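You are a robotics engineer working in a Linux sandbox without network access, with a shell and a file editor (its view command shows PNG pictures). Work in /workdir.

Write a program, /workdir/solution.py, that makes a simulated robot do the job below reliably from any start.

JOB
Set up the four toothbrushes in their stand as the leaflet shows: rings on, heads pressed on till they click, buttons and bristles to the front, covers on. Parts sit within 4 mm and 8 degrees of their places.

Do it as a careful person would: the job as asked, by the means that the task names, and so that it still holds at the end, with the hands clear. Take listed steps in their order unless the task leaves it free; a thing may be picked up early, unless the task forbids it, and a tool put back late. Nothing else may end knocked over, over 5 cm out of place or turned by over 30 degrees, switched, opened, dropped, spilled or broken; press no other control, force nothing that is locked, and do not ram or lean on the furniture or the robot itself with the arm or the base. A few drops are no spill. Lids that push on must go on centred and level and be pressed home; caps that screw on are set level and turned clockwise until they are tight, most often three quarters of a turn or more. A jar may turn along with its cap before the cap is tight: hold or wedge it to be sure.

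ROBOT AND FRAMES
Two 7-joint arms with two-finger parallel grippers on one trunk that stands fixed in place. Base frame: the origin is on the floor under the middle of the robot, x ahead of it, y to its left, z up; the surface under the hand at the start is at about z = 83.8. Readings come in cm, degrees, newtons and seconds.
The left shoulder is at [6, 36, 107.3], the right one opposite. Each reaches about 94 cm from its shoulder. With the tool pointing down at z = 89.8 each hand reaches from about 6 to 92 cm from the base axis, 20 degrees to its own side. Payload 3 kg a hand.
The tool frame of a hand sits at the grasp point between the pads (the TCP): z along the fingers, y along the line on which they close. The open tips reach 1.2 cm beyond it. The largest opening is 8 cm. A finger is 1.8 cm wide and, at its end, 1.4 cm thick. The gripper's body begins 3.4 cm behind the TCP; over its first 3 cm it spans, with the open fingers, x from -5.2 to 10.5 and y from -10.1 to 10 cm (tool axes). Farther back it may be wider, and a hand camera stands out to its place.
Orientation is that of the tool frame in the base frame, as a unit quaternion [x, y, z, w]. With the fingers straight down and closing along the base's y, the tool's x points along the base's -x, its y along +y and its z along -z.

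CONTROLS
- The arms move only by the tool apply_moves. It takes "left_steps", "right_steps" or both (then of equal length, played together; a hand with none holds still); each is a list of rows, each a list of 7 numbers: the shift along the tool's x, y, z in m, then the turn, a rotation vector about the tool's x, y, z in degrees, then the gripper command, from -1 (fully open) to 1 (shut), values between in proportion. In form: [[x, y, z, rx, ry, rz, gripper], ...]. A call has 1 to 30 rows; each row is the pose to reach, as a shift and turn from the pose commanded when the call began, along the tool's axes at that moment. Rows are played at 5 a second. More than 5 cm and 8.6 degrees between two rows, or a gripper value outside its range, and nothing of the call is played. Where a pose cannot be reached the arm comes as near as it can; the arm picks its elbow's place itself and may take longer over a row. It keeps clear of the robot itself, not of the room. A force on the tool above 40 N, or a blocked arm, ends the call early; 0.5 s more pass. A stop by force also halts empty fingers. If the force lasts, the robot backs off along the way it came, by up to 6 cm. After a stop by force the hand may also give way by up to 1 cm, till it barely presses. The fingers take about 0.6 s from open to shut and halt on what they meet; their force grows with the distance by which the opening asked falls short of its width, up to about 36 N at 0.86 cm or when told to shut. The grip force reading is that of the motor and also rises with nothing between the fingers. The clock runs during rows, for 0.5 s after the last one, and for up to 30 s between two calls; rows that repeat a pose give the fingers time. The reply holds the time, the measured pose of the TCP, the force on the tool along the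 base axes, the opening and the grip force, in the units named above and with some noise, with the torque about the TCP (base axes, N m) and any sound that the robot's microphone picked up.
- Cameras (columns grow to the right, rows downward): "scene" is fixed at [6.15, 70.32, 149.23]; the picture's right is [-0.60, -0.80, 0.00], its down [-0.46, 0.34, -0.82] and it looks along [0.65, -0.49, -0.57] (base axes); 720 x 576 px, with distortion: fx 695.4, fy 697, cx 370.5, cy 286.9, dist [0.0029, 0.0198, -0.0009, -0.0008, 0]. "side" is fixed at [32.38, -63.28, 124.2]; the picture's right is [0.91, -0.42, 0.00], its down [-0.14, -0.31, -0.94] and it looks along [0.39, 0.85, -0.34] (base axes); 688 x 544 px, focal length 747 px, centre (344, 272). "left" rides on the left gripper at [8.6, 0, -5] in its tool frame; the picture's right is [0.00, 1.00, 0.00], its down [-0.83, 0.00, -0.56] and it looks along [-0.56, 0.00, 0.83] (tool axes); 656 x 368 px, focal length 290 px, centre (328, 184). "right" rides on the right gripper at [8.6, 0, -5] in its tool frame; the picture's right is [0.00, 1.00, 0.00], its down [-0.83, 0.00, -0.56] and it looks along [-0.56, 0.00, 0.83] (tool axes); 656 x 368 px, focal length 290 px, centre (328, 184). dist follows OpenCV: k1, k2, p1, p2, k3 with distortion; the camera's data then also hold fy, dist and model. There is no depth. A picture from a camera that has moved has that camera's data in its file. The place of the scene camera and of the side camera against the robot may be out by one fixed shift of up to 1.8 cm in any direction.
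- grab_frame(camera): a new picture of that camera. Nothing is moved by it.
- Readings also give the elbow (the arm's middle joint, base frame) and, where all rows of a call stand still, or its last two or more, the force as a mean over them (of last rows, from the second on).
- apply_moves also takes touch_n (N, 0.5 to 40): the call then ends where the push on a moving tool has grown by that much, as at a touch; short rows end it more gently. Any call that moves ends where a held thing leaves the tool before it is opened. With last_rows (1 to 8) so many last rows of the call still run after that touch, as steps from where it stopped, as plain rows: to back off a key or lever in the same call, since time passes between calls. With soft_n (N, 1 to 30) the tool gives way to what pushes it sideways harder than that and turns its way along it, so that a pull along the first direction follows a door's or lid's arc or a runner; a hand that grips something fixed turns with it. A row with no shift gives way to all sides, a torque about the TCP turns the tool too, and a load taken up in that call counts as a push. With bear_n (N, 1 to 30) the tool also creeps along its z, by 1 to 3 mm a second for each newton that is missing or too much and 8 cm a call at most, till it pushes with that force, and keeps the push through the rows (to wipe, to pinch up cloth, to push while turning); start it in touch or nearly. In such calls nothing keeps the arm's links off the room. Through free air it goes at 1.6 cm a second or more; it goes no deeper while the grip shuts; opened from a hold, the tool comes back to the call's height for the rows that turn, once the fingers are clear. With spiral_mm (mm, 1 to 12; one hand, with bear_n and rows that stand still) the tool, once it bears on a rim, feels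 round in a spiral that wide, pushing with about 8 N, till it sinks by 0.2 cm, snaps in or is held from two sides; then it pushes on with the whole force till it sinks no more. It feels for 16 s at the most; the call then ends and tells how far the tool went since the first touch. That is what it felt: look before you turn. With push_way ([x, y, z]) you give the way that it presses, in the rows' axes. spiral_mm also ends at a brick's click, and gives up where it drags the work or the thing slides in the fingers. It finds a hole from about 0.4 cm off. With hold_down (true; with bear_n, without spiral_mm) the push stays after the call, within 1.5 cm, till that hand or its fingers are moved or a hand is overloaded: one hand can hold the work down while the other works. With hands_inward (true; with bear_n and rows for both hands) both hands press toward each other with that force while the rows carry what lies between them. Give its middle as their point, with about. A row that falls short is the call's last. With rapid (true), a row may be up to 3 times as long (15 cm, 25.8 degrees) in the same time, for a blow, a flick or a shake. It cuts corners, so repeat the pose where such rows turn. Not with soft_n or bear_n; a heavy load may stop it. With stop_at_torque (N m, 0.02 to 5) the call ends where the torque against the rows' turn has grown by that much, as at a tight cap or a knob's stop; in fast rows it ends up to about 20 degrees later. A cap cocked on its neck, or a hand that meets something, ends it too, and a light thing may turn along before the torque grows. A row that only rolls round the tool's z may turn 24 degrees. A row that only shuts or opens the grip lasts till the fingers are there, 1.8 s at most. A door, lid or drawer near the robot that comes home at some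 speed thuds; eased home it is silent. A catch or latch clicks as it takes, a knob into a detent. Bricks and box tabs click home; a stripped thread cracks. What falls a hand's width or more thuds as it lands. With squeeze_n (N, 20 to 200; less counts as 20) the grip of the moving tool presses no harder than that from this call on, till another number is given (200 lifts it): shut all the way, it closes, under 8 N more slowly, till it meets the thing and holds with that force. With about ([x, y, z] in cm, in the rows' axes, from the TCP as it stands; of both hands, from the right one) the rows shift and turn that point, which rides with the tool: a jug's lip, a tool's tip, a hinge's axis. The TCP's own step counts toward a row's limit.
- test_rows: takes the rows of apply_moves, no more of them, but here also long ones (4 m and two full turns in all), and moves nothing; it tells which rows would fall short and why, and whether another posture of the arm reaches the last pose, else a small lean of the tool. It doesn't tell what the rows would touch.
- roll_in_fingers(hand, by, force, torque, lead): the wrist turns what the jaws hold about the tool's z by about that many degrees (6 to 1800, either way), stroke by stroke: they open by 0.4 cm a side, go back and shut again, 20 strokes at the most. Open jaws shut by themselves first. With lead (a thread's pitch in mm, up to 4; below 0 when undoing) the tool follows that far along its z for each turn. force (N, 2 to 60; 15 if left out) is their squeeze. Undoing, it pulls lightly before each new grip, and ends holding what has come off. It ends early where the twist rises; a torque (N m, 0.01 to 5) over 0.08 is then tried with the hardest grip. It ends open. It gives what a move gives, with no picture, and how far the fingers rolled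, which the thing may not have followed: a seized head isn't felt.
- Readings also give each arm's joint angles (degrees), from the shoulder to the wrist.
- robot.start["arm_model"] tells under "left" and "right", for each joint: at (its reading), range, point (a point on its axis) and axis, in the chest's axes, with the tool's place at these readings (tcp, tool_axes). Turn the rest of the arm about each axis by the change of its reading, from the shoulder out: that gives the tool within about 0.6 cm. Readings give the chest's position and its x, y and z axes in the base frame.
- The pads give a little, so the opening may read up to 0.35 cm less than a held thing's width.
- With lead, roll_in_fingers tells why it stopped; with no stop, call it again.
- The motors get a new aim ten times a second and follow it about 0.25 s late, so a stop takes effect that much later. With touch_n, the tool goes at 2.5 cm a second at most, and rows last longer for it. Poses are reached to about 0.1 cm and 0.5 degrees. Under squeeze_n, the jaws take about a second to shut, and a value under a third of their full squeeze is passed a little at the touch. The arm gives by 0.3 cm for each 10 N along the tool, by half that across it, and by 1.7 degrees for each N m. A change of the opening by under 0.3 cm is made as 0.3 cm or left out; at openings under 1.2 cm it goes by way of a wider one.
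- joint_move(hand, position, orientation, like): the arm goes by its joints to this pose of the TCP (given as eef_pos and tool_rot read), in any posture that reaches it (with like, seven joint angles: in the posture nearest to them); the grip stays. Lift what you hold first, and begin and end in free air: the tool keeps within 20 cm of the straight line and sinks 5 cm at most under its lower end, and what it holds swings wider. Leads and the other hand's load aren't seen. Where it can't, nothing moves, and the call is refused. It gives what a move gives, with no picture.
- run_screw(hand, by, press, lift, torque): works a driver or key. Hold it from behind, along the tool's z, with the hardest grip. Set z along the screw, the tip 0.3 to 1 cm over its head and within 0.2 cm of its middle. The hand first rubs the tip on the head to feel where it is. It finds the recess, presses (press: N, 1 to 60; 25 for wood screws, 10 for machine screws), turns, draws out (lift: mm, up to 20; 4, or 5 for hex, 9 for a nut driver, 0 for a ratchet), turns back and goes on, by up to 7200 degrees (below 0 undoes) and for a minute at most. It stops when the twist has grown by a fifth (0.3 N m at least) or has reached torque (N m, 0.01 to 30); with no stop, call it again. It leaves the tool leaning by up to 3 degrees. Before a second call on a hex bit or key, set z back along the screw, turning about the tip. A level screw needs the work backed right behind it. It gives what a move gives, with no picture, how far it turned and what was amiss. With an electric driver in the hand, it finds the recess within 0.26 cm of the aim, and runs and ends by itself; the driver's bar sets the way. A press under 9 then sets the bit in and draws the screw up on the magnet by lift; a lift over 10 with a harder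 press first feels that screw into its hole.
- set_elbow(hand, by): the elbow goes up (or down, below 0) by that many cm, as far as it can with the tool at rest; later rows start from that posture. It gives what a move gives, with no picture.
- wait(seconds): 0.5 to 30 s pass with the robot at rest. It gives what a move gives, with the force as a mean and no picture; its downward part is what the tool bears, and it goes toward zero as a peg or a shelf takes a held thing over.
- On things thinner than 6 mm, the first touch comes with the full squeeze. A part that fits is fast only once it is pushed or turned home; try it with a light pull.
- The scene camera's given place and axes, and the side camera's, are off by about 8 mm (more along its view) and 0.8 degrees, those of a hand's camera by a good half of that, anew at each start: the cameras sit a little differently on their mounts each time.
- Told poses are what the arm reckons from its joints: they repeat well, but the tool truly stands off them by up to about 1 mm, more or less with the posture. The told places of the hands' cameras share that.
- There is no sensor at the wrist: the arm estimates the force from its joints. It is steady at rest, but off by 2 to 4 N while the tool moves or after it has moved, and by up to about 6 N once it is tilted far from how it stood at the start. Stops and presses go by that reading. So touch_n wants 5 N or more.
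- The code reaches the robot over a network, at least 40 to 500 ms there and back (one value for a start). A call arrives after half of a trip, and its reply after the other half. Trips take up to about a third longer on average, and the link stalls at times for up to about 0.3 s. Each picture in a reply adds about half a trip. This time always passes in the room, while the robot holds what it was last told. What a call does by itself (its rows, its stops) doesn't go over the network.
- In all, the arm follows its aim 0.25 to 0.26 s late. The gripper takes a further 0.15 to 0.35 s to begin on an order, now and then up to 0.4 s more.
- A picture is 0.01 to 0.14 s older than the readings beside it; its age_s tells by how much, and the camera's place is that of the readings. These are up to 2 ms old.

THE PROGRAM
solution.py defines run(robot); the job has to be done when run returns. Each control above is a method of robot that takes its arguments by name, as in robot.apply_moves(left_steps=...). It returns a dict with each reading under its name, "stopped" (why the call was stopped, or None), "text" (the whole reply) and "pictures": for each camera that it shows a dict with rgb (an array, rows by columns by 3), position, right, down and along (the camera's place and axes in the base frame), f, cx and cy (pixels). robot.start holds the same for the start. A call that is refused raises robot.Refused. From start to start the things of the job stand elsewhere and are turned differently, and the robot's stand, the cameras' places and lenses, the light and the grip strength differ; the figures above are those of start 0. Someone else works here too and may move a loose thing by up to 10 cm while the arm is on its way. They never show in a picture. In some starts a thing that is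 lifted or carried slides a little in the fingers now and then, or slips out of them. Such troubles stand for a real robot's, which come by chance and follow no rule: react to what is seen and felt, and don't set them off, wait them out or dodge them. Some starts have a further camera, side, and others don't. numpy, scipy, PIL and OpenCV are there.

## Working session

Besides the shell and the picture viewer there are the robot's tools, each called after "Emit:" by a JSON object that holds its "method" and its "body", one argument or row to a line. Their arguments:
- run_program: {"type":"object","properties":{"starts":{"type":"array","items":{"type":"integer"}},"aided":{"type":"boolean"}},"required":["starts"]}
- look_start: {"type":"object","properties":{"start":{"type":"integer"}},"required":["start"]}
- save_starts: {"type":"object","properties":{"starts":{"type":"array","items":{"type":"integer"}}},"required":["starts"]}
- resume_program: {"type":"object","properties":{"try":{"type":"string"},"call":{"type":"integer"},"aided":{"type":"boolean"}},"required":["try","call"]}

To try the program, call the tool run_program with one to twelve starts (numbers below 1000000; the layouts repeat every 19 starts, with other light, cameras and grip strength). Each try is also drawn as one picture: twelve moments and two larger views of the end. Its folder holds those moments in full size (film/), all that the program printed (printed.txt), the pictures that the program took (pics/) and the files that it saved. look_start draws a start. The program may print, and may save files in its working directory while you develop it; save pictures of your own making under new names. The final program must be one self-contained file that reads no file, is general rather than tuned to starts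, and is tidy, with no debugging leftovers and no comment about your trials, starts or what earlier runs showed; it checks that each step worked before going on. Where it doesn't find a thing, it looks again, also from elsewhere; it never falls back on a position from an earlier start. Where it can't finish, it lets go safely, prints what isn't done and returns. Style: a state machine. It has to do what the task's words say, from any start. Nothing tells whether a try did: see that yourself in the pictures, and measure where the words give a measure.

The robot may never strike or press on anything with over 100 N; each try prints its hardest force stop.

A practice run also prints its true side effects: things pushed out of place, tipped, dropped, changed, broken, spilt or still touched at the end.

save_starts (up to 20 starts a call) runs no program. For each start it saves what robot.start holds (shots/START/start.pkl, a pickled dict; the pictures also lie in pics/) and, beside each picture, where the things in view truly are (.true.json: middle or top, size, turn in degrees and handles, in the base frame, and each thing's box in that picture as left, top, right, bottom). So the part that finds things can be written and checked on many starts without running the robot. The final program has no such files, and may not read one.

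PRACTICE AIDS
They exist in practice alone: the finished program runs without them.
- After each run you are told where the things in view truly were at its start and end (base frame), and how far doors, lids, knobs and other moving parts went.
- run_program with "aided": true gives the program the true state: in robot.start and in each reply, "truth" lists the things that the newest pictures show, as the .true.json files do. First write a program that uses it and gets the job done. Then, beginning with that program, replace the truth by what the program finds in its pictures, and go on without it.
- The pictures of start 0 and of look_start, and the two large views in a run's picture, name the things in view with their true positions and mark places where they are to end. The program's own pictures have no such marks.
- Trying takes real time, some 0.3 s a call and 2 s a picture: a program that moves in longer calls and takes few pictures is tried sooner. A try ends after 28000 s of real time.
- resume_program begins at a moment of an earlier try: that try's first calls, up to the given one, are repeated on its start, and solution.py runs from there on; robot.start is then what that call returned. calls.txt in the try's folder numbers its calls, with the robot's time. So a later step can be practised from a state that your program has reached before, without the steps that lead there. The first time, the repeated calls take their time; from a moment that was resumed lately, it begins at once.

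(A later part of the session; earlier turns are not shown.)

```bash
cd /workdir && ls -la . src dev runs && cat src/00_head.py src/10_shapes.py
```

```text
.:
total 44
drwxr-xr-x  9 agent agent 4096 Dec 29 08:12 .
drwxr-xr-x 22 root  root  4096 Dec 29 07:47 ..
drwxr-xr-x  3 agent agent 4096 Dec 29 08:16 dev
drwxr-xr-x  2 agent agent 4096 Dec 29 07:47 pics
drwxr-xr-x 12 agent agent 4096 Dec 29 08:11 runs
drwxr-xr-x 40 agent agent 4096 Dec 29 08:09 shots
-rw-r--r--  1 agent agent  721 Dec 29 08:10 solution.py
drwxr-xr-x  2 agent agent 4096 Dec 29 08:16 src
drwxr-xr-x  3 agent agent 4096 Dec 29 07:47 start0
drwxr-xr-x  2 agent agent 4096 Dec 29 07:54 view

dev:
total 112
drwxr-xr-x 3 agent agent  4096 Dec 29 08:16 .
drwxr-xr-x 9 agent agent  4096 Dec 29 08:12 ..
drwxr-xr-x 2 agent agent  4096 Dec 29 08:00 __pycache__
-rw-r--r-- 1 agent agent   270 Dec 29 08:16 build.py
-rw-r--r-- 1 agent agent  3647 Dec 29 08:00 cal0.py
-rw-r--r-- 1 agent agent  1809 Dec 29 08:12 cal005.pkl
-rw-r--r-- 1 agent agent   455 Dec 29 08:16 cams0.pkl
-rw-r--r-- 1 agent agent  2878 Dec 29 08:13 colstat.py
-rw-r--r-- 1 agent agent  2401 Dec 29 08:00 lib0.py
-rw-r--r-- 1 agent agent   641 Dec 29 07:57 mont.py
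-rw-r--r-- 1 agent agent 26866 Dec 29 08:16 sol.py
-rw-r--r-- 1 agent agent  1231 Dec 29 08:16 t1.py
-rw-r--r-- 1 agent agent   822 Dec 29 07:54 truth.py
-rw-r--r-- 1 agent agent 28529 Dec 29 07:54 truth.txt
-rw-r--r-- 1 agent agent   466 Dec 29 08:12 try_cal.py
-rw-r--r-- 1 agent agent  1436 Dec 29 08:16 util.py

runs:
total 48
drwxr-xr-x 12 agent agent 4096 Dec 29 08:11 .
drwxr-xr-x  9 agent agent 4096 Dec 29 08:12 ..
drwxr-xr-x  4 agent agent 4096 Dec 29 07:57 002_start0
drwxr-xr-x  4 agent agent 4096 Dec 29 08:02 003_start0
drwxr-xr-x  4 agent agent 4096 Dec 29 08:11 005_start1
drwxr-xr-x  4 agent agent 4096 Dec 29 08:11 005_start12
drwxr-xr-x  4 agent agent 4096 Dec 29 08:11 005_start15
drwxr-xr-x  4 agent agent 4096 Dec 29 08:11 005_start17
drwxr-xr-x  4 agent agent 4096 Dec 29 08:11 005_start18
drwxr-xr-x  4 agent agent 4096 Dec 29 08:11 005_start2
drwxr-xr-x  4 agent agent 4096 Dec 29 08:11 005_start5
drwxr-xr-x  4 agent agent 4096 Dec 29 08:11 005_start9

src:
total 40
drwxr-xr-x 2 agent agent  4096 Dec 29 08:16 .
drwxr-xr-x 9 agent agent  4096 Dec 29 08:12 ..
-rw-r--r-- 1 agent agent  2453 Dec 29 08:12 00_head.py
-rw-r--r-- 1 agent agent  6741 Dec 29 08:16 10_shapes.py
-rw-r--r-- 1 agent agent 17672 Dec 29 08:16 20_vision.py
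"""Sets up four electric toothbrushes in their stand: handles, rings, heads, covers.

Lengths are in cm and angles in degrees. Poses are 4 x 4 matrices. The frame of a part has
its origin in the middle of its foot, z up its axis and x towards its front.
"""
import itertools
import math

import cv2
import numpy as np
from scipy.optimize import least_squares, linear_sum_assignment
from scipy.spatial import ConvexHull
from scipy.spatial.transform import Rotation

UP = np.array([0.0, 0.0, 1.0])


# --------------------------------------------------------------------------- poses

def pose(position=(0, 0, 0), rotation=None):
    result = np.eye(4)
    result[:3, 3] = position
    if rotation is not None:
        result[:3, :3] = rotation
    return result


def turn(vector):
    return Rotation.from_rotvec(vector, degrees=True).as_matrix()


def turn_vector(rotation):
    return Rotation.from_matrix(rotation[:3, :3]).as_rotvec(degrees=True)


def upright(position, yaw=0.0):
    return pose(position, turn(UP * yaw))


def inverse(frame):
    return pose(-frame[:3, :3].T @ frame[:3, 3], frame[:3, :3].T)


def apply(frame, points):
    return np.asarray(points, float) @ frame[:3, :3].T + frame[:3, 3]


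def shifted(frame, by):
    return pose(frame[:3, 3] + by, frame[:3, :3])


def raised(frame, by):
    return shifted(frame, UP * by)


def norm(vector):
    return np.linalg.norm(vector, axis=-1)


def wrap(angle, period=360.0):
    return (angle + period / 2) % period - period / 2


def bearing(vector):
    return math.degrees(math.atan2(vector[1], vector[0]))


def heading(angle):
    return np.array([math.cos(math.radians(angle)), math.sin(math.radians(angle)), 0.0])


def yaw_of(frame):
    return bearing(frame[:3, 0])


def lean_of(frame):
    return math.degrees(math.acos(np.clip(frame[2, 2], -1.0, 1.0)))


def apart(first, second):
    """Distance and angle between two poses."""
    return norm(first[:3, 3] - second[:3, 3]), norm(turn_vector(inverse(first) @ second))


def tool_pose(position, azimuth, pitch=0.0):
    """Fingers down, raised by `pitch` towards `azimuth`; the hand's camera is behind them."""
    along = heading(azimuth) * math.sin(math.radians(pitch)) - UP * math.cos(math.radians(pitch))
    closing = heading(azimuth + 90)
    return pose(position, np.column_stack([np.cross(closing, along), closing, along]))


def ramp(value, low, high):
    return np.clip((value - low) / (high - low), 0.0, 1.0)


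# --------------------------------------------------------------------------- shapes

class Piece:
    """A convex body of one colour. A `skin` is only seen; it is no obstacle."""

    def __init__(self, colour, points, skin=False):
        hull = ConvexHull(points)
        self.colour = colour
        self.skin = skin
        self.points = hull.points[hull.vertices]
        self.planes = np.unique(hull.equations.round(6), axis=0)
        self.middle = (self.points.min(0) + self.points.max(0)) / 2
        self.radius = norm(self.points - self.middle).max()
        self.faces = hull.points[hull.simplices]

    def distance(self, points):
        return (points @ self.planes[:, :3].T + self.planes[:, 3]).max(-1)

    def entry(self, eye, rays):
        """How far unit rays from `eye` go till they meet the piece; infinite if they miss."""
        found = np.full(len(rays), np.inf)
        near = norm(np.cross(rays, self.middle - eye)) < self.radius
        if near.any():
            slope = rays[near] @ self.planes[:, :3].T
            slope[np.abs(slope) < 1e-9] = 1e-9
            crossing = -(self.planes[:, :3] @ eye + self.planes[:, 3]) / slope
            first = np.where(slope < 0, crossing, 0.0).max(1)
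            last = np.where(slope > 0, crossing, np.inf).min(1)
            found[near] = np.where(first < last, first, np.inf)
        return found

    def surface(self, step):
        """Points all over the piece, about `step` apart."""
        points = [self.points]
        for corners in self.faces:
            count = int(norm(corners - np.roll(corners, 1, 0)).max() / step) + 1
            shares = [(i, j, count - i - j) for i in range(count + 1) for j in range(count + 1 - i)]
            points.append(np.array(shares) @ corners / count)
        points = np.vstack(points)
        return points[np.unique(np.round(points / (0.6 * step)), axis=0, return_index=True)[1]]


def circle(radius, z=0.0, count=32):
    angles = np.arange(count) * 2 * np.pi / count
    return np.column_stack([radius * np.cos(angles), radius * np.sin(angles), np.full(count, z)])


def lathe(*profile):
    """Round about z, through (height, radius) pairs."""
    return np.vstack([circle(radius, z) for z, radius in profile])


def disc(radius, back, front, y, z):
    """Round about a line along x."""
    return lathe((back, radius), (front, radius))[:, [2, 0, 1]] + [0, y, z]


def box(xs, ys, zs):
    return np.array(list(itertools.product(xs, ys, zs)), float)


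def rounded_square(half, corner, z):
    rim = circle(corner, z, 16) @ turn(UP * 11.25).T
    return rim + np.sign(rim) * [half - corner, half - corner, 0]


class Shape:
    def __init__(self, pieces, step=0.35):
        self.pieces = pieces
        self.solids = [piece for piece in pieces if not piece.skin]
        self.step = step
        self._cloud = None

    @property
    def cloud(self):
        if self._cloud is None:
            self._cloud = np.vstack([piece.surface(self.step) for piece in self.solids])
        return self._cloud

    def distance(self, points):
        """Least distance of the points from the shape; below 0 where one is inside."""
        least = np.inf
        for piece in self.solids:
            near = points[norm(points - piece.middle) < piece.radius + 3.0]
            if len(near):
                least = min(least, piece.distance(near).min())
        return least


TRAY_HEIGHT = 0.8
STAND_HEIGHT = 3.6
HOLE_PLACES = (-7.5, -2.5, 2.5, 7.5)
HOLE_DEPTH = 3.0
SHOULDER = 11.9
COLLAR = 12.7
SHAFT_TIP = 14.9
RING_HEIGHT = 0.8
BRISTLE_HEIGHT = 6.45
HEAD_HEIGHT = 7.2
COVER_HEIGHT = 2.5
HANDLE_COLOURS = ("teal", "black", "pink", "purple")
RING_COLOURS = ("yellow", "red", "green", "orange")


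def handle_shape(colour):
    return Shape([
        Piece(colour, lathe((0, 1.25), (0.4, 1.34), (9.8, 1.33), (SHOULDER, 1.21))),
        Piece("white", lathe((SHOULDER, 0.75), (COLLAR, 0.75))),
        Piece("steel", lathe((COLLAR, 0.225), (14.55, 0.225), (SHAFT_TIP, 0.14))),
        Piece("white", disc(0.54, 1.2, 1.42, 0, 8.65), skin=True),
        Piece("white", box((1.3, 1.38), (-0.2, 0.2), (4.85, 6.45)), skin=True)])


def ring_shape(colour):
    return Shape([
        Piece(colour, lathe((0, 1.25), (RING_HEIGHT, 1.25))),
        Piece("opening", lathe((RING_HEIGHT, 0.82), (RING_HEIGHT + 0.01, 0.82)), skin=True)])


def head_shape():
    return Shape([
        Piece("white", lathe((0, 0.88), (2.1, 0.76), (3.2, 0.42))),
        Piece("white", lathe((3.2, 0.42), (4.4, 0.34))),
        Piece("white", lathe((4.4, 0.34), (5.9, 0.33))),
        Piece("white", disc(0.75, -0.3, 0.25, 0, BRISTLE_HEIGHT)),
        Piece("bristle", disc(0.71, 0.25, 1.0, 0, BRISTLE_HEIGHT))])


def cover_shape():
    return Shape([Piece("blue", np.vstack([
        rounded_square(1.13, 0.35, 0), rounded_square(1.13, 0.35, COVER_HEIGHT - 0.25),
        rounded_square(1.06, 0.3, COVER_HEIGHT - 0.08), rounded_square(0.9, 0.2, COVER_HEIGHT)]))])


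def stand_shape():
    pieces = [Piece("white", box((-3.5, 3.5), (-10.4, 10.4), (0, STAND_HEIGHT)))]
    for y in HOLE_PLACES:
        mouth = lathe((STAND_HEIGHT, 1.43), (STAND_HEIGHT + 0.01, 1.43)) + [0, y, 0]
        pieces.append(Piece("hole", mouth, skin=True))
    return Shape(pieces, step=0.7)


FINGER_TIP = 1.2
HAND_BODY = [
    Piece("hand", np.vstack([box((-2.2, 2.2), (-9.7, 9.7), (-3.4,)),
                             box((-2.7, 2.7), (-10.2, 10.2), (-4.2,)),
                             box((-3.2, 3.2), (-10.3, 10.3), (-10.0,))])),
    Piece("hand", box((-5.2, -2.5), (-3.5, 3.5), (-9.0, -4.4))),
    Piece("hand", np.vstack([box((7.2, 11.2), (-1.7, 1.7), (-8.2, -6.0)),
                             box((8.6, 10.0), (-1.7, 1.7), (-4.3,))])),
    Piece("hand", np.vstack([box((3.0,), (-1, 1), (-10.0, -8.0)), box((8.0,), (-1, 1), (-8.0, -6.0))])),
    Piece("hand", lathe((-26.0, 6.5), (-10.0, 6.5))[::2])]
_GRIPPERS = {}


def gripper_shape(gap, margin=0.0):
    """The hand at this opening, in the tool frame, with fingers stouter by `margin`."""
    key = (round(gap, 1), margin)
    if key not in _GRIPPERS:
        half, wide = key[0] / 2, 0.9 + margin
        pad = box((-wide, wide), (half - margin, half + 1.4 + margin), (-0.65 - margin, FINGER_TIP + margin))
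        shank = np.vstack([box((-wide, wide), (half + 0.7 - margin, half + 1.5 + margin), (-0.65,)),
                           box((-wide - 0.15, wide + 0.15), (half + 1.6 - margin, half + 2.7 + margin), (-2.3,))])
        root = box((-wide - 0.15, wide + 0.15), (half + 1.1, half + 2.7 + margin), (-3.5, -2.3))
        fingers = [Piece("hand", part * [1, side, 1]) for side in (-1, 1) for part in (pad, shank, root)]
        _GRIPPERS[key] = Shape(fingers + HAND_BODY)
    return _GRIPPERS[key]
```

```bash
cd /workdir && cat src/20_vision.py && cat dev/lib0.py dev/util.py dev/mont.py dev/build.py dev/truth.py dev/t1.py
```

```text
# --------------------------------------------------------------------------- pictures

# colour: middle hue, hue tolerance, least saturation
HUES = {
    "teal": (174, 24, 0.30), "purple": (277, 24, 0.35), "pink": (334, 16, 0.22),
    "red": (0, 15, 0.48), "orange": (25, 12, 0.52), "yellow": (56, 10, 0.42),
    "green": (122, 28, 0.32), "blue": (213, 20, 0.25), "bristle": (213, 20, 0.45),
    "tray": (40, 9, 0.18),
}


def likeness(colour, rgb):
    """0 to 1: how well balanced pixels (the counter is grey at 0.5) match a colour."""
    hsv = cv2.cvtColor(np.ascontiguousarray(rgb, np.float32).reshape(-1, 1, 3), cv2.COLOR_RGB2HSV)
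    hue, saturation, value = np.moveaxis(hsv.reshape(rgb.shape), -1, 0)
    if colour in HUES:
        middle, tolerance, least = HUES[colour]
        return (ramp(np.abs(wrap(hue - middle)), tolerance, 0.6 * tolerance)
                * ramp(saturation, 0.8 * least, 1.15 * least) * ramp(value, 0.05, 0.12))
    if colour == "black":
        return ramp(value, 0.26, 0.16)
    if colour == "white":
        return ramp(saturation, 0.42, 0.25) * ramp(value, 0.12, 0.25)
    if colour == "steel":
        return ramp(saturation, 0.5, 0.3)
    return np.ones_like(value)


class Camera:
    """What is known of a hand's camera: its error on the mount and its colour cast."""

    def __init__(self):
        self.error = np.zeros(6)
        self.gain = np.full(3, 1 / 290.0)


class View:
    """One picture of a hand's camera, with the tool's pose and opening at that moment."""

    def __init__(self, picture, camera, tool, gap):
        axes = np.column_stack([picture["right"], picture["down"], picture["along"]])
        self.told = pose(picture["position"], Rotation.from_matrix(axes).as_matrix())
        self.raw = picture["rgb"]
        self.focal = picture["f"]
        self.centre = np.array([picture["cx"], picture["cy"]]) - 0.5
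        self.size = np.array(self.raw.shape[1::-1])
        self.camera = camera
        self.tool = tool
        self.gap = gap
        self.refresh()

    def refresh(self):
        self.place()
        self.rgb = (self.raw * self.camera.gain).astype(np.float32)
        self._maps = {}

    def place(self):
        self.frame = self.told @ pose(self.camera.error[:3], turn(self.camera.error[3:]))
        self.eye = self.frame[:3, 3]

    def project(self, points):
        """Pixels and depths of points."""
        local = (np.asarray(points, float) - self.eye) @ self.frame[:3, :3]
        depth = local[..., 2]
        return local[..., :2] / np.maximum(depth, 0.01)[..., None] * self.focal + self.centre, depth

    def rays(self, pixels):
        local = np.concatenate([(pixels - self.centre) / self.focal, np.ones(pixels.shape[:-1] + (1,))], -1)
        return local @ self.frame[:3, :3].T / norm(local)[..., None]

    def on_level(self, pixels, z):
        rays = self.rays(pixels)
        return self.eye + rays * ((z - self.eye[2]) / rays[..., 2])[..., None]

    def within(self, pixels, margin=2):
        return ((pixels >= margin) & (pixels < self.size - 1 - margin)).all(-1)

    def free(self):
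        """Mask of the pixels that the fingers leave free."""
        if "free" not in self._maps:
            mask = np.ones(self.raw.shape[:2], np.uint8)
            for piece in gripper_shape(self.gap, 0.2).pieces[:6]:
                pixels, _ = self.project(apply(self.tool, piece.points))
                cv2.fillConvexPoly(mask, cv2.convexHull(pixels.astype(np.int32)), 0)
            self._maps["free"] = mask
        return self._maps["free"]

    def colour_map(self, colour):
        if colour not in self._maps:
            self._maps[colour] = likeness(colour, self.rgb)
        return self._maps[colour]

    def look_up(self, image, points):
        """Values of `image` where the points show, and whether they are in sight."""
        pixels, depth = self.project(points)
        seen = self.within(pixels) & (depth > 2)
        column, row = np.moveaxis(np.where(seen[..., None], pixels + 0.5, 0).astype(int), -1, 0)
        return image[row, column], seen & (self.free()[row, column] > 0)

    def top_view(self, image, grid, z):
        """`image` redrawn on a level grid at height z, and where that is in sight."""
        points = np.dstack([grid, np.full(grid.shape[:2], z)])
        pixels, depth = self.project(points)
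        pixels = pixels.astype(np.float32)
        seen = cv2.remap(self.free(), pixels, None, cv2.INTER_NEAREST) > 0
        seen &= self.within(pixels) & (depth > 2) & (norm(points - self.eye) < 48)
        return cv2.remap(image, pixels, None, cv2.INTER_LINEAR), seen


WORK_AREA = ((50.0, 98.0), (-55.0, 85.0))


def level_grid(step, area=WORK_AREA):
    return np.dstack(np.meshgrid(np.arange(*area[0], step), np.arange(*area[1], step), indexing="ij"))


# --------------------------------------------------------------------------- calibration

def triangulate(views):
    """Points of the room that show alike in two of the views."""
    sift, matcher, found = cv2.SIFT_create(2500), cv2.BFMatcher(), []
    features = [sift.detectAndCompute(cv2.cvtColor(view.raw, cv2.COLOR_RGB2GRAY), view.free()) for view in views]
    for (a, (keys_a, looks_a)), (b, (keys_b, looks_b)) in itertools.combinations(zip(views, features), 2):
        if min(len(keys_a), len(keys_b)) < 10 or not 4 < norm(a.eye - b.eye) < 32:
            continue
        pairs = [best for best, second in matcher.knnMatch(looks_a, looks_b, k=2)
                 if best.distance < 0.75 * second.distance]
        if not pairs:
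            continue
        rays_a = a.rays(np.array([keys_a[pair.queryIdx].pt for pair in pairs]))
        rays_b = b.rays(np.array([keys_b[pair.trainIdx].pt for pair in pairs]))
        across = np.cross(rays_a, rays_b)
        sine = np.maximum(norm(across), 1e-6)
        along = (np.cross(b.eye - a.eye, rays_b) * across).sum(1) / sine ** 2
        miss = np.abs(across @ (b.eye - a.eye)) / sine
        good = (sine > 0.12) & (along > 8) & (along < 60) & (miss < 1.0)
        found.append(a.eye + rays_a[good] * along[good, None])
    return np.vstack(found + [np.zeros((0, 3))])


def counter_matches(views, height, reach):
    """Patches of the counter seen in two views: rows of view, view, pixel, pixel."""
    step, half = 0.08, 14
    grid = level_grid(step)
    textures, sights = [], []
    for view in views:
        texture, seen = view.top_view(view.raw.mean(2, dtype=np.float32), grid, height)
        textures.append(cv2.GaussianBlur(texture, (0, 0), 1) - cv2.GaussianBlur(texture, (0, 0), 5))
        sights.append(cv2.erode(seen.astype(np.uint8), np.ones((2 * half + 1,) * 2)))
    rows, wide = [], half + reach
    for i, j in itertools.combinations(range(len(views)), 2):
        for a, b in np.argwhere((sights[i] & sights[j])[wide:-wide:20, wide:-wide:20]) * 20 + wide:
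            patch = textures[i][a - half:a + half + 1, b - half:b + half + 1]
            if np.median(np.abs(patch)) < 1.5:
                continue
            fits = cv2.matchTemplate(textures[j][a - wide:a + wide + 1, b - wide:b + wide + 1], patch,
                                     cv2.TM_CCOEFF_NORMED)
            r, c = np.unravel_index(fits.argmax(), fits.shape)
            if fits[r, c] < 0.72 or min(r, c) == 0 or max(r, c) == 2 * reach:
                continue
            before, after = fits[[r - 1, r], [c, c - 1]], fits[[r + 1, r], [c, c + 1]]
            bend = before + after - 2 * fits[r, c]
            if bend.max() < -0.03:
                moved = grid[a, b] + step * (np.array([r, c]) - reach + 0.5 * (before - after) / bend)
                rows.append([i, j, *views[i].project([*grid[a, b], height])[0],
                             *views[j].project([*moved, height])[0]])
    return np.array(rows).reshape(-1, 6)


def calibrate(views):
    """Finds the camera's error and colour cast from the counter's grain.

    Returns points on the counter, or None if the views have too little of it in common.
    """
    camera = views[0].camera
    heights = triangulate(views)[:, 2]
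    heights = heights[np.abs(heights - views[0].eye[2] + 30) < 20]
    if len(heights) < 20:
        return None
    crowd = np.abs(heights[:, None] - heights) < 1.0
    state = np.append(camera.error, np.median(heights[crowd[crowd.sum(1).argmax()]]))

    def landings(state):
        camera.error = state[:6]
        first, second = np.zeros((2, len(rows), 3))
        for index, view in enumerate(views):
            view.place()
            first[rows[:, 0] == index] = view.on_level(rows[rows[:, 0] == index, 2:4], state[6])
            second[rows[:, 1] == index] = view.on_level(rows[rows[:, 1] == index, 4:6], state[6])
        return first, second

    def misfit(state):
        first, second = landings(state)
        return np.concatenate([(first - second)[:, :2].ravel(), 0.02 * state[:6]])

    for reach, scale in ((24, 0.1), (8, 0.04), (3, 0.03)):
        rows = counter_matches(views, state[6], reach)
        if len(rows) < 60:
            return None
        state = least_squares(misfit, state, loss="cauchy", f_scale=scale).x
        first, second = landings(state)
    good = norm(first - second) < 0.08
    if good.sum() < 60:
        return None
    colours = []
    for index, view in enumerate(views):
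        column, row = rows[good & (rows[:, 0] == index), 2:4].astype(int).T
        colours.append(cv2.blur(view.raw, (7, 7))[row, column].astype(float))
    colours = np.vstack(colours)
    cast = np.median(colours / colours.mean(1, keepdims=True), axis=0)
    camera.gain = 0.5 / (cast * np.median(colours.mean(1)))
    for view in views:
        view.refresh()
    return first[good]


# --------------------------------------------------------------------------- fitting shapes to pictures

def first_hits(view, pixels, bodies):
    """For each pixel the body and the piece that it shows (-1 for none), and the distance."""
    rays = view.rays(pixels)
    body_hit, piece_hit = np.full((2, len(rays)), -1)
    distance = np.full(len(rays), np.inf)
    for number, (shape, frame) in enumerate(bodies):
        eye, local = apply(inverse(frame), view.eye), rays @ frame[:3, :3]
        for index, piece in enumerate(shape.pieces):
            entry = piece.entry(eye, local) if piece.distance(eye) > 0 else distance
            nearer = entry < distance
            body_hit[nearer], piece_hit[nearer], distance[nearer] = number, index, entry[nearer]
    return body_hit, piece_hit, distance


def outline(view, shape, frame, others, spacing=2.5):
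    """The shape's visible edges: points in its frame, pixels, outward normals, colour on each side."""
    found = []
    for index, piece in enumerate(shape.pieces):
        pixels, depth = view.project(apply(frame, piece.points))
        if depth.min() < 2:
            continue
        corners = cv2.convexHull(pixels.astype(np.float32), returnPoints=False)[:, 0]
        sides = pixels[np.roll(corners, -1)] - pixels[corners]
        lengths = np.maximum(norm(sides), 1e-6)
        ends = np.cumsum(lengths)
        marks = np.arange(spacing / 2, ends[-1], max(spacing, ends[-1] / 200))
        side = np.searchsorted(ends, marks)
        share = (1 - (ends[side] - marks) / lengths[side])[:, None]
        points = piece.points[corners[side]] * (1 - share) + piece.points[np.roll(corners, -1)[side]] * share
        normals = sides[side][:, ::-1] * [1, -1] / lengths[side, None]
        normals *= np.sign(((pixels[corners[side]] - pixels.mean(0)) * normals).sum(1))[:, None]
        found.append(np.column_stack([points, normals, np.full(len(side), index)]))
    found = np.vstack(found + [np.zeros((0, 6))])
    pixels, _ = view.project(apply(frame, found[:, :3]))
    inside = view.within(pixels, 4)
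    found, pixels = found[inside], pixels[inside]
    points, normals, owner = found[:, :3], found[:, 3:5], found[:, 5].astype(int)
    bodies = [(shape, frame), (gripper_shape(view.gap, 0.12), view.tool), *others]
    body, piece, distance = first_hits(view, np.vstack([pixels - 1.2 * normals, pixels + 1.5 * normals]), bodies)
    colours = np.array([piece.colour for piece in shape.pieces] + [""])
    shown = np.where(body == 0, colours[np.where(body == 0, piece, -1)], "")
    count = len(points)
    hidden = (body[count:] > 0) & (distance[count:] < norm(apply(frame, points) - view.eye) - 0.3)
    keep = (shown[:count] == colours[owner]) & (shown[count:] != colours[owner]) & ~hidden
    return points[keep], pixels[keep], normals[keep], colours[owner][keep], shown[count:][keep]


def edge_candidates(view, pixels, normals, inner, outer, reach):
    """The three likeliest edges along each normal: offsets in pixels, and weights."""
    steps = np.arange(-reach - 3, reach + 4)
    tangents = normals[:, ::-1] * [-1, 1]
    line = pixels[:, None] + steps[None, :, None] * normals[:, None]
    profile = np.mean([cv2.remap(view.rgb, (line + k * tangents[:, None]).astype(np.float32), None,
                                 cv2.INTER_LINEAR, borderMode=cv2.BORDER_REPLICATE) for k in (-1, 0, 1)], axis=0)
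    change = profile[:, 2:] - profile[:, :-2]
    light = change.mean(2)
    slope = np.sqrt(light ** 2 + ((change - light[..., None]) ** 2).sum(2))
    left, middle, right = slope[:, 1:-3], slope[:, 2:-2], slope[:, 3:-1]
    within, beyond = profile[:, 1:-5], profile[:, 5:-1]
    weight = np.where((middle >= left) & (middle > right), middle / (middle + 0.08), 0.0)
    for colour, around in set(zip(inner, outer)):
        mine = (inner == colour) & (outer == around)
        if colour == "hole":
            gate = ramp(beyond[mine].mean(2) - within[mine].mean(2), 0.0, 0.08)
        elif colour == "opening":
            gate = likeness(around, beyond[mine]) * ramp(beyond[mine].max(2) - within[mine].max(2), -0.05, 0.1)
        else:
            gate = likeness(colour, within[mine])
            if colour in HUES or colour == "black":
                gate = gate * (1 - 0.9 * likeness(colour, beyond[mine]))
            elif around in HUES:
                gate = gate * likeness(around, beyond[mine])
        weight[mine] *= gate
    offset = steps[3:-3] + 0.5 * (left - right) / np.minimum(left + right - 2 * middle, -1e-6)
    best = np.argsort(-weight, axis=1)[:, :3]
    weight = np.take_along_axis(weight, best, 1)
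    return np.where(weight > 0, np.take_along_axis(offset, best, 1), 0.0), weight


class Fit:
    """A fitted pose. `support` is the share of its edges that the pictures bear out."""

    def __init__(self, frame, borne_out, colours, spread):
        self.frame = frame
        self.borne_out = borne_out
        self.colours = colours
        self.spread = spread
        self.count = len(borne_out)
        self.support = float(borne_out.mean()) if self.count else 0.0

    def support_of(self, *colours):
        mine = np.isin(self.colours, colours)
        return float(self.borne_out[mine].mean()) if mine.sum() >= 8 else 0.0


def fit(shape, guess, views, doubt, others=(), held=False, reach=0.35):
    """Moves a shape from `guess` onto its edges in the views.

    `doubt` is how far off the guess may be: three shifts and three turns. A `held` shape
    rides with the tool; its pose and doubt are in the tool frame. `others` are (shape, pose)
    pairs that may hide it, or a function that gives them for a view. `reach` is how far
    edges are sought at first.
    """
    pivot = np.zeros(3) if held else apply(guess, shape.pieces[0].middle)
    firmness = np.diag(1 / np.append(doubt, 0.3) ** 2)
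    state = np.zeros(7)

    def frame_at(state):
        return pose(pivot + state[:3], turn(state[3:6])) @ shifted(guess, -pivot)

    for share in (1.0, 0.5, 0.25, 0.0):
        frame, lines = frame_at(state), []
        for view in views:
            carrier = view.tool if held else np.eye(4)
            hiding = others(view) if callable(others) else others
            points, pixels, normals, inner, outer = outline(view, shape, carrier @ frame, hiding)
            if not len(points):
                continue
            spots = apply(frame, points)
            depth = view.project(apply(carrier, spots))[1]
            width = int(np.clip(share * reach * view.focal / np.median(depth), 2, 30))
            across = np.column_stack([normals, -((pixels - view.centre) * normals).sum(1) / view.focal])
            by_shift = across @ view.frame[:3, :3].T @ carrier[:3, :3] * (view.focal / depth)[:, None]
            by_turn = np.radians(np.cross(spots - pivot - state[:3], by_shift))
            lines.append((np.column_stack([by_shift, by_turn, np.ones(len(points))]), inner,
                          np.full(len(points), width), *edge_candidates(view, pixels, normals, inner, outer, width)))
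        if not lines:
            return Fit(guess, np.zeros(0), np.zeros(0, str), np.array(doubt, float))
        slopes, colours, widths, offsets, weights = (np.concatenate(column) for column in zip(*lines))
        origin = np.append(state[:6], 0.0)
        for narrowing in (0.8, 0.55, 0.4, 0.3, 0.3):
            blur = np.maximum(narrowing * widths, 0.6)[:, None]
            miss = offsets - (slopes @ (state - origin))[:, None]
            pull = weights * np.exp(-0.5 * (miss / blur) ** 2)
            total = pull.sum(1)
            trust = total / (total + 0.15)
            target = (pull * offsets).sum(1) / np.maximum(total, 1e-9) + slopes @ origin
            information = slopes.T @ (slopes * trust[:, None]) + firmness
            state = np.linalg.solve(information, slopes.T @ (trust * target))
    borne_out = ((np.abs(miss) < 1.0) & (weights > 0.15)).any(1)
    return Fit(frame_at(state), borne_out, colours, np.sqrt(np.diag(np.linalg.inv(information)))[:6])

import numpy as np, pickle, math
from scipy.spatial.transform import Rotation as Rot
def tool_R(az, tilt, flip=False):
    a,t=math.radians(az),math.radians(tilt)
    z=np.array([math.sin(t)*math.cos(a),math.sin(t)*math.sin(a),-math.cos(t)])
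    y=np.array([-math.sin(a),math.cos(a),0.])
    if flip: y=-y
    return np.column_stack([np.cross(y,z),y,z])
class Bot:
    def __init__(s,robot):
        s.r=robot; s.last=robot.start; s.grip={'left':-1.,'right':-1.}; s.n=0; s.log=[]
        for h in s.grip: s.grip[h]=1-2*min(8,robot.start[h+'_finger_gap'])/8
    def pose(s,h):
        return np.array(s.last[h+'_eef_pos']),Rot.from_quat(s.last[h+'_tool_rot']).as_matrix()
    def call(s,name,**k):
        r=getattr(s.r,name)(**k)
        if 'left_eef_pos' in r: s.last=r
        return r
    def move(s,h,p=None,R=None,gap=None,step=3.,turn=7.,hold=1,**k):
        if gap is not None: s.grip[h]=1-2*gap/8
        p0,R0=s.pose(h)
        p=p0 if p is None else np.array(p,float); R=R0 if R is None else R
        d=R0.T@(p-p0); w=Rot.from_matrix(R0.T@R).as_rotvec(degrees=True)
        n=max(1,int(math.ceil(max(np.linalg.norm(d)/step,np.linalg.norm(w)/turn))))
        if n+hold>30:
            f=(28-hold)/n
            s.move(h,p0+(p-p0)*f,R0@Rot.from_rotvec(w*f,degrees=True).as_matrix(),None,step,turn,0,**k)
            return s.move(h,p,R,None,step,turn,hold,**k)
        rows=[list(d/100*min(i,n)/n)+list(w*min(i,n)/n)+[s.grip[h]] for i in range(1,n+1+hold)]
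        r=s.call('apply_moves',**{h+'_steps':[[float(x) for x in row] for row in rows]},**k)
        p1,R1=s.pose(h)
        print(f"move {h} t={r['time']} err",np.round(p1-p,2),round(float(np.linalg.norm(Rot.from_matrix(R1.T@R).as_rotvec(degrees=True))),2),'F',r[h+'_ft_force'],'gap',r[h+'_finger_gap'],r[h+'_finger_force'],'stop',r['stopped'],'q',r[h+'_joint angles'])
        return r
    def snap(s,cam,tag=''):
        r=s.call('grab_frame',camera=cam)
        s.log.append(dict(r,tag=tag,cam=cam))
        return r
    def save(s,name='log.pkl'):
        pickle.dump(s.log,open(name,'wb'))
def _snap(s,cam,tag=''):
    r=s.r.grab_frame(camera=cam)
    e=dict(s.last); e.update(r); e.update(tag=tag,cam=cam); s.log.append(e); return e
Bot.snap=_snap
def show(r,*names):
    for t in r.get('truth',[]):
        if any(n in t['name'] for n in names): print('    ',t['name'],t['centre'],t['yaw'],t['tilt'],t['size'],t['foot_top_z'])
import sys,pickle,glob,time; sys.path.insert(0,'/workdir/dev')
import sol
from sol import *
from mont import mont
np.set_printoptions(precision=3,suppress=True,linewidth=170)
def toolof(l,h): return pose(l[h+'_eef_pos'],Rotation.from_quat(l[h+'_tool_rot']).as_matrix())
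def mkview(l,cams): h=l['cam']; return View(l['pictures'][h],cams[h],toolof(l,h),l[h+'_finger_gap'])
def tframe(t): return upright([t['centre'][0],t['centre'][1],t['foot_top_z'][0]],t['yaw']-90)
def tshape(t):
    n=t['name']; c=n.split()[0]
    return handle_shape(c) if 'handle' in n else ring_shape(c) if 'ring' in n else head_shape() if 'head' in n else cover_shape() if 'cover' in n else stand_shape()
def draw(view,items,scale=4,pad=14,others=(),size=None):
    P=[];ok=[]
    for shape,frame in items:
        pts,px,nr,inner,outer=outline(view,shape,frame,others)
        if len(px):
            o,w=edge_candidates(view,px,nr,inner,outer,2); P.append(px); ok.append(((np.abs(o)<1)&(w>.15)).any(1))
    if not P: return np.zeros((50,50,3),np.uint8)
    P=np.vstack(P); ok=np.concatenate(ok)
    a=np.maximum(P.min(0).astype(int)-pad,0); b=np.minimum(P.max(0).astype(int)+pad,view.size)
    if size: scale=size/max(b-a)
    im=cv2.resize(view.raw[a[1]:b[1],a[0]:b[0]],None,fx=scale,fy=scale,interpolation=cv2.INTER_CUBIC)
    for p,k in zip((P-a+.5)*scale-.5,ok): cv2.circle(im,tuple(np.round(p).astype(int)),1,(0,255,0) if k else (255,0,0),-1)
    return im
import cv2,numpy as np,pickle
def mont(ims,cols,out,scale=1.0,labels=None):
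    ims=[cv2.resize(i,None,fx=scale,fy=scale,interpolation=cv2.INTER_CUBIC if scale>1 else cv2.INTER_AREA) for i in ims]
    h=max(i.shape[0] for i in ims); w=max(i.shape[1] for i in ims)
    o=np.zeros((h*((len(ims)+cols-1)//cols),w*cols,3),np.uint8)
    for k,i in enumerate(ims):
        i=i.copy()
        if i.ndim==2: i=cv2.cvtColor(i,cv2.COLOR_GRAY2RGB)
        cv2.putText(i,str(labels[k] if labels else k),(3,16),0,0.55,(255,0,0),2)
        o[k//cols*h:k//cols*h+i.shape[0],k%cols*w:k%cols*w+i.shape[1]]=i
    cv2.imwrite('/workdir/view/'+out,o[...,::-1])
import glob,sys
src=''.join(open(f).read() for f in sorted(glob.glob('/workdir/src/*.py')))
open('/workdir/dev/sol.py','w').write(src)
if len(sys.argv)>1:
    open('/workdir/solution.py','w').write(src+''.join('\n\n'+open(f).read() for f in sys.argv[1:] if f!='final'))
import json,glob,pickle
def things(s):
    out={}
    for f in glob.glob(f'/workdir/shots/{s}/pics/*.true.json'):
        for t in json.load(open(f))['things']:
            out[(t['name'],tuple(t['centre']))]=t
    return sorted(out.values(),key=lambda t:(t['name'].split()[-1],t['centre'][1]))
if __name__=='__main__':
    for s in range(19):
        st=pickle.load(open(f'/workdir/shots/{s}/start.pkl','rb'))
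        print('==',s,st['left_eef_pos'],st['right_eef_pos'],st['chest position'],list(st['pictures']),[ (round(p['f']),p['rgb'].shape[:2],p.get('model')) for p in st['pictures'].values()])
        for t in things(s):
            print('   ',t['name'],t['centre'],t['size'],t['yaw'],t['tilt'],t['foot_top_z'], {k:v for k,v in t.items() if k not in('name','centre','size','yaw','tilt','foot_top_z','box')} or '')
import sys; sys.path.insert(0,'/workdir/dev')
from util import *
cams=pickle.load(open('dev/cams0.pkl','rb'))
L=pickle.load(open('runs/003_start0/log.pkl','rb'))
M=[inverse(toolof(l,l['cam']))@mkview(l,cams).told for l in L]
print(np.mean([m[:3,3] for m in M],0),np.std([m[:3,3] for m in M],0),np.mean([m[:3,2] for m in M],0).round(5))
mount=pose(np.mean([m[:3,3] for m in M],0),Rotation.from_matrix([m[:3,:3] for m in M]).mean().as_matrix())
L=pickle.load(open('runs/002_start0/log.pkl','rb'))[1:]
V=[]
for l in L:
    v=View(l['pictures'][l['cam']],cams[l['cam']],np.eye(4),8); v.tool=v.told@inverse(mount); V.append(v)
T=L[0]['truth']; ims=[]
B=[(tshape(t),tframe(t)) for t in T]
for i,t in enumerate(T):
    n=t['name']; vs={'handle':[1,2,3],'ring':[0,4],'stand':[5,4],'head':[9,10],'cover':[8,11]}[n.split()[-1]]
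    t0=time.time(); f=fit(B[i][0],shifted(B[i][1],[.1,-.15,0]),[V[k] for k in vs],[.3,.3,.15,.3,.3,10],B[:i]+B[i+1:])
    print(f'{n:26s}',f.frame[:3,3]-B[i][1][:3,3],turn_vector(f.frame@inverse(B[i][1])).round(1),f.count,round(f.support,2),f.spread.round(2),round(time.time()-t0,2))
    if i in(0,1,2,4,6,9,13,14): ims.append(draw(V[vs[0]],[(B[i][0],f.frame)],size=400,others=B[:i]+B[i+1:]))
mont(ims,4,'a.png')
```

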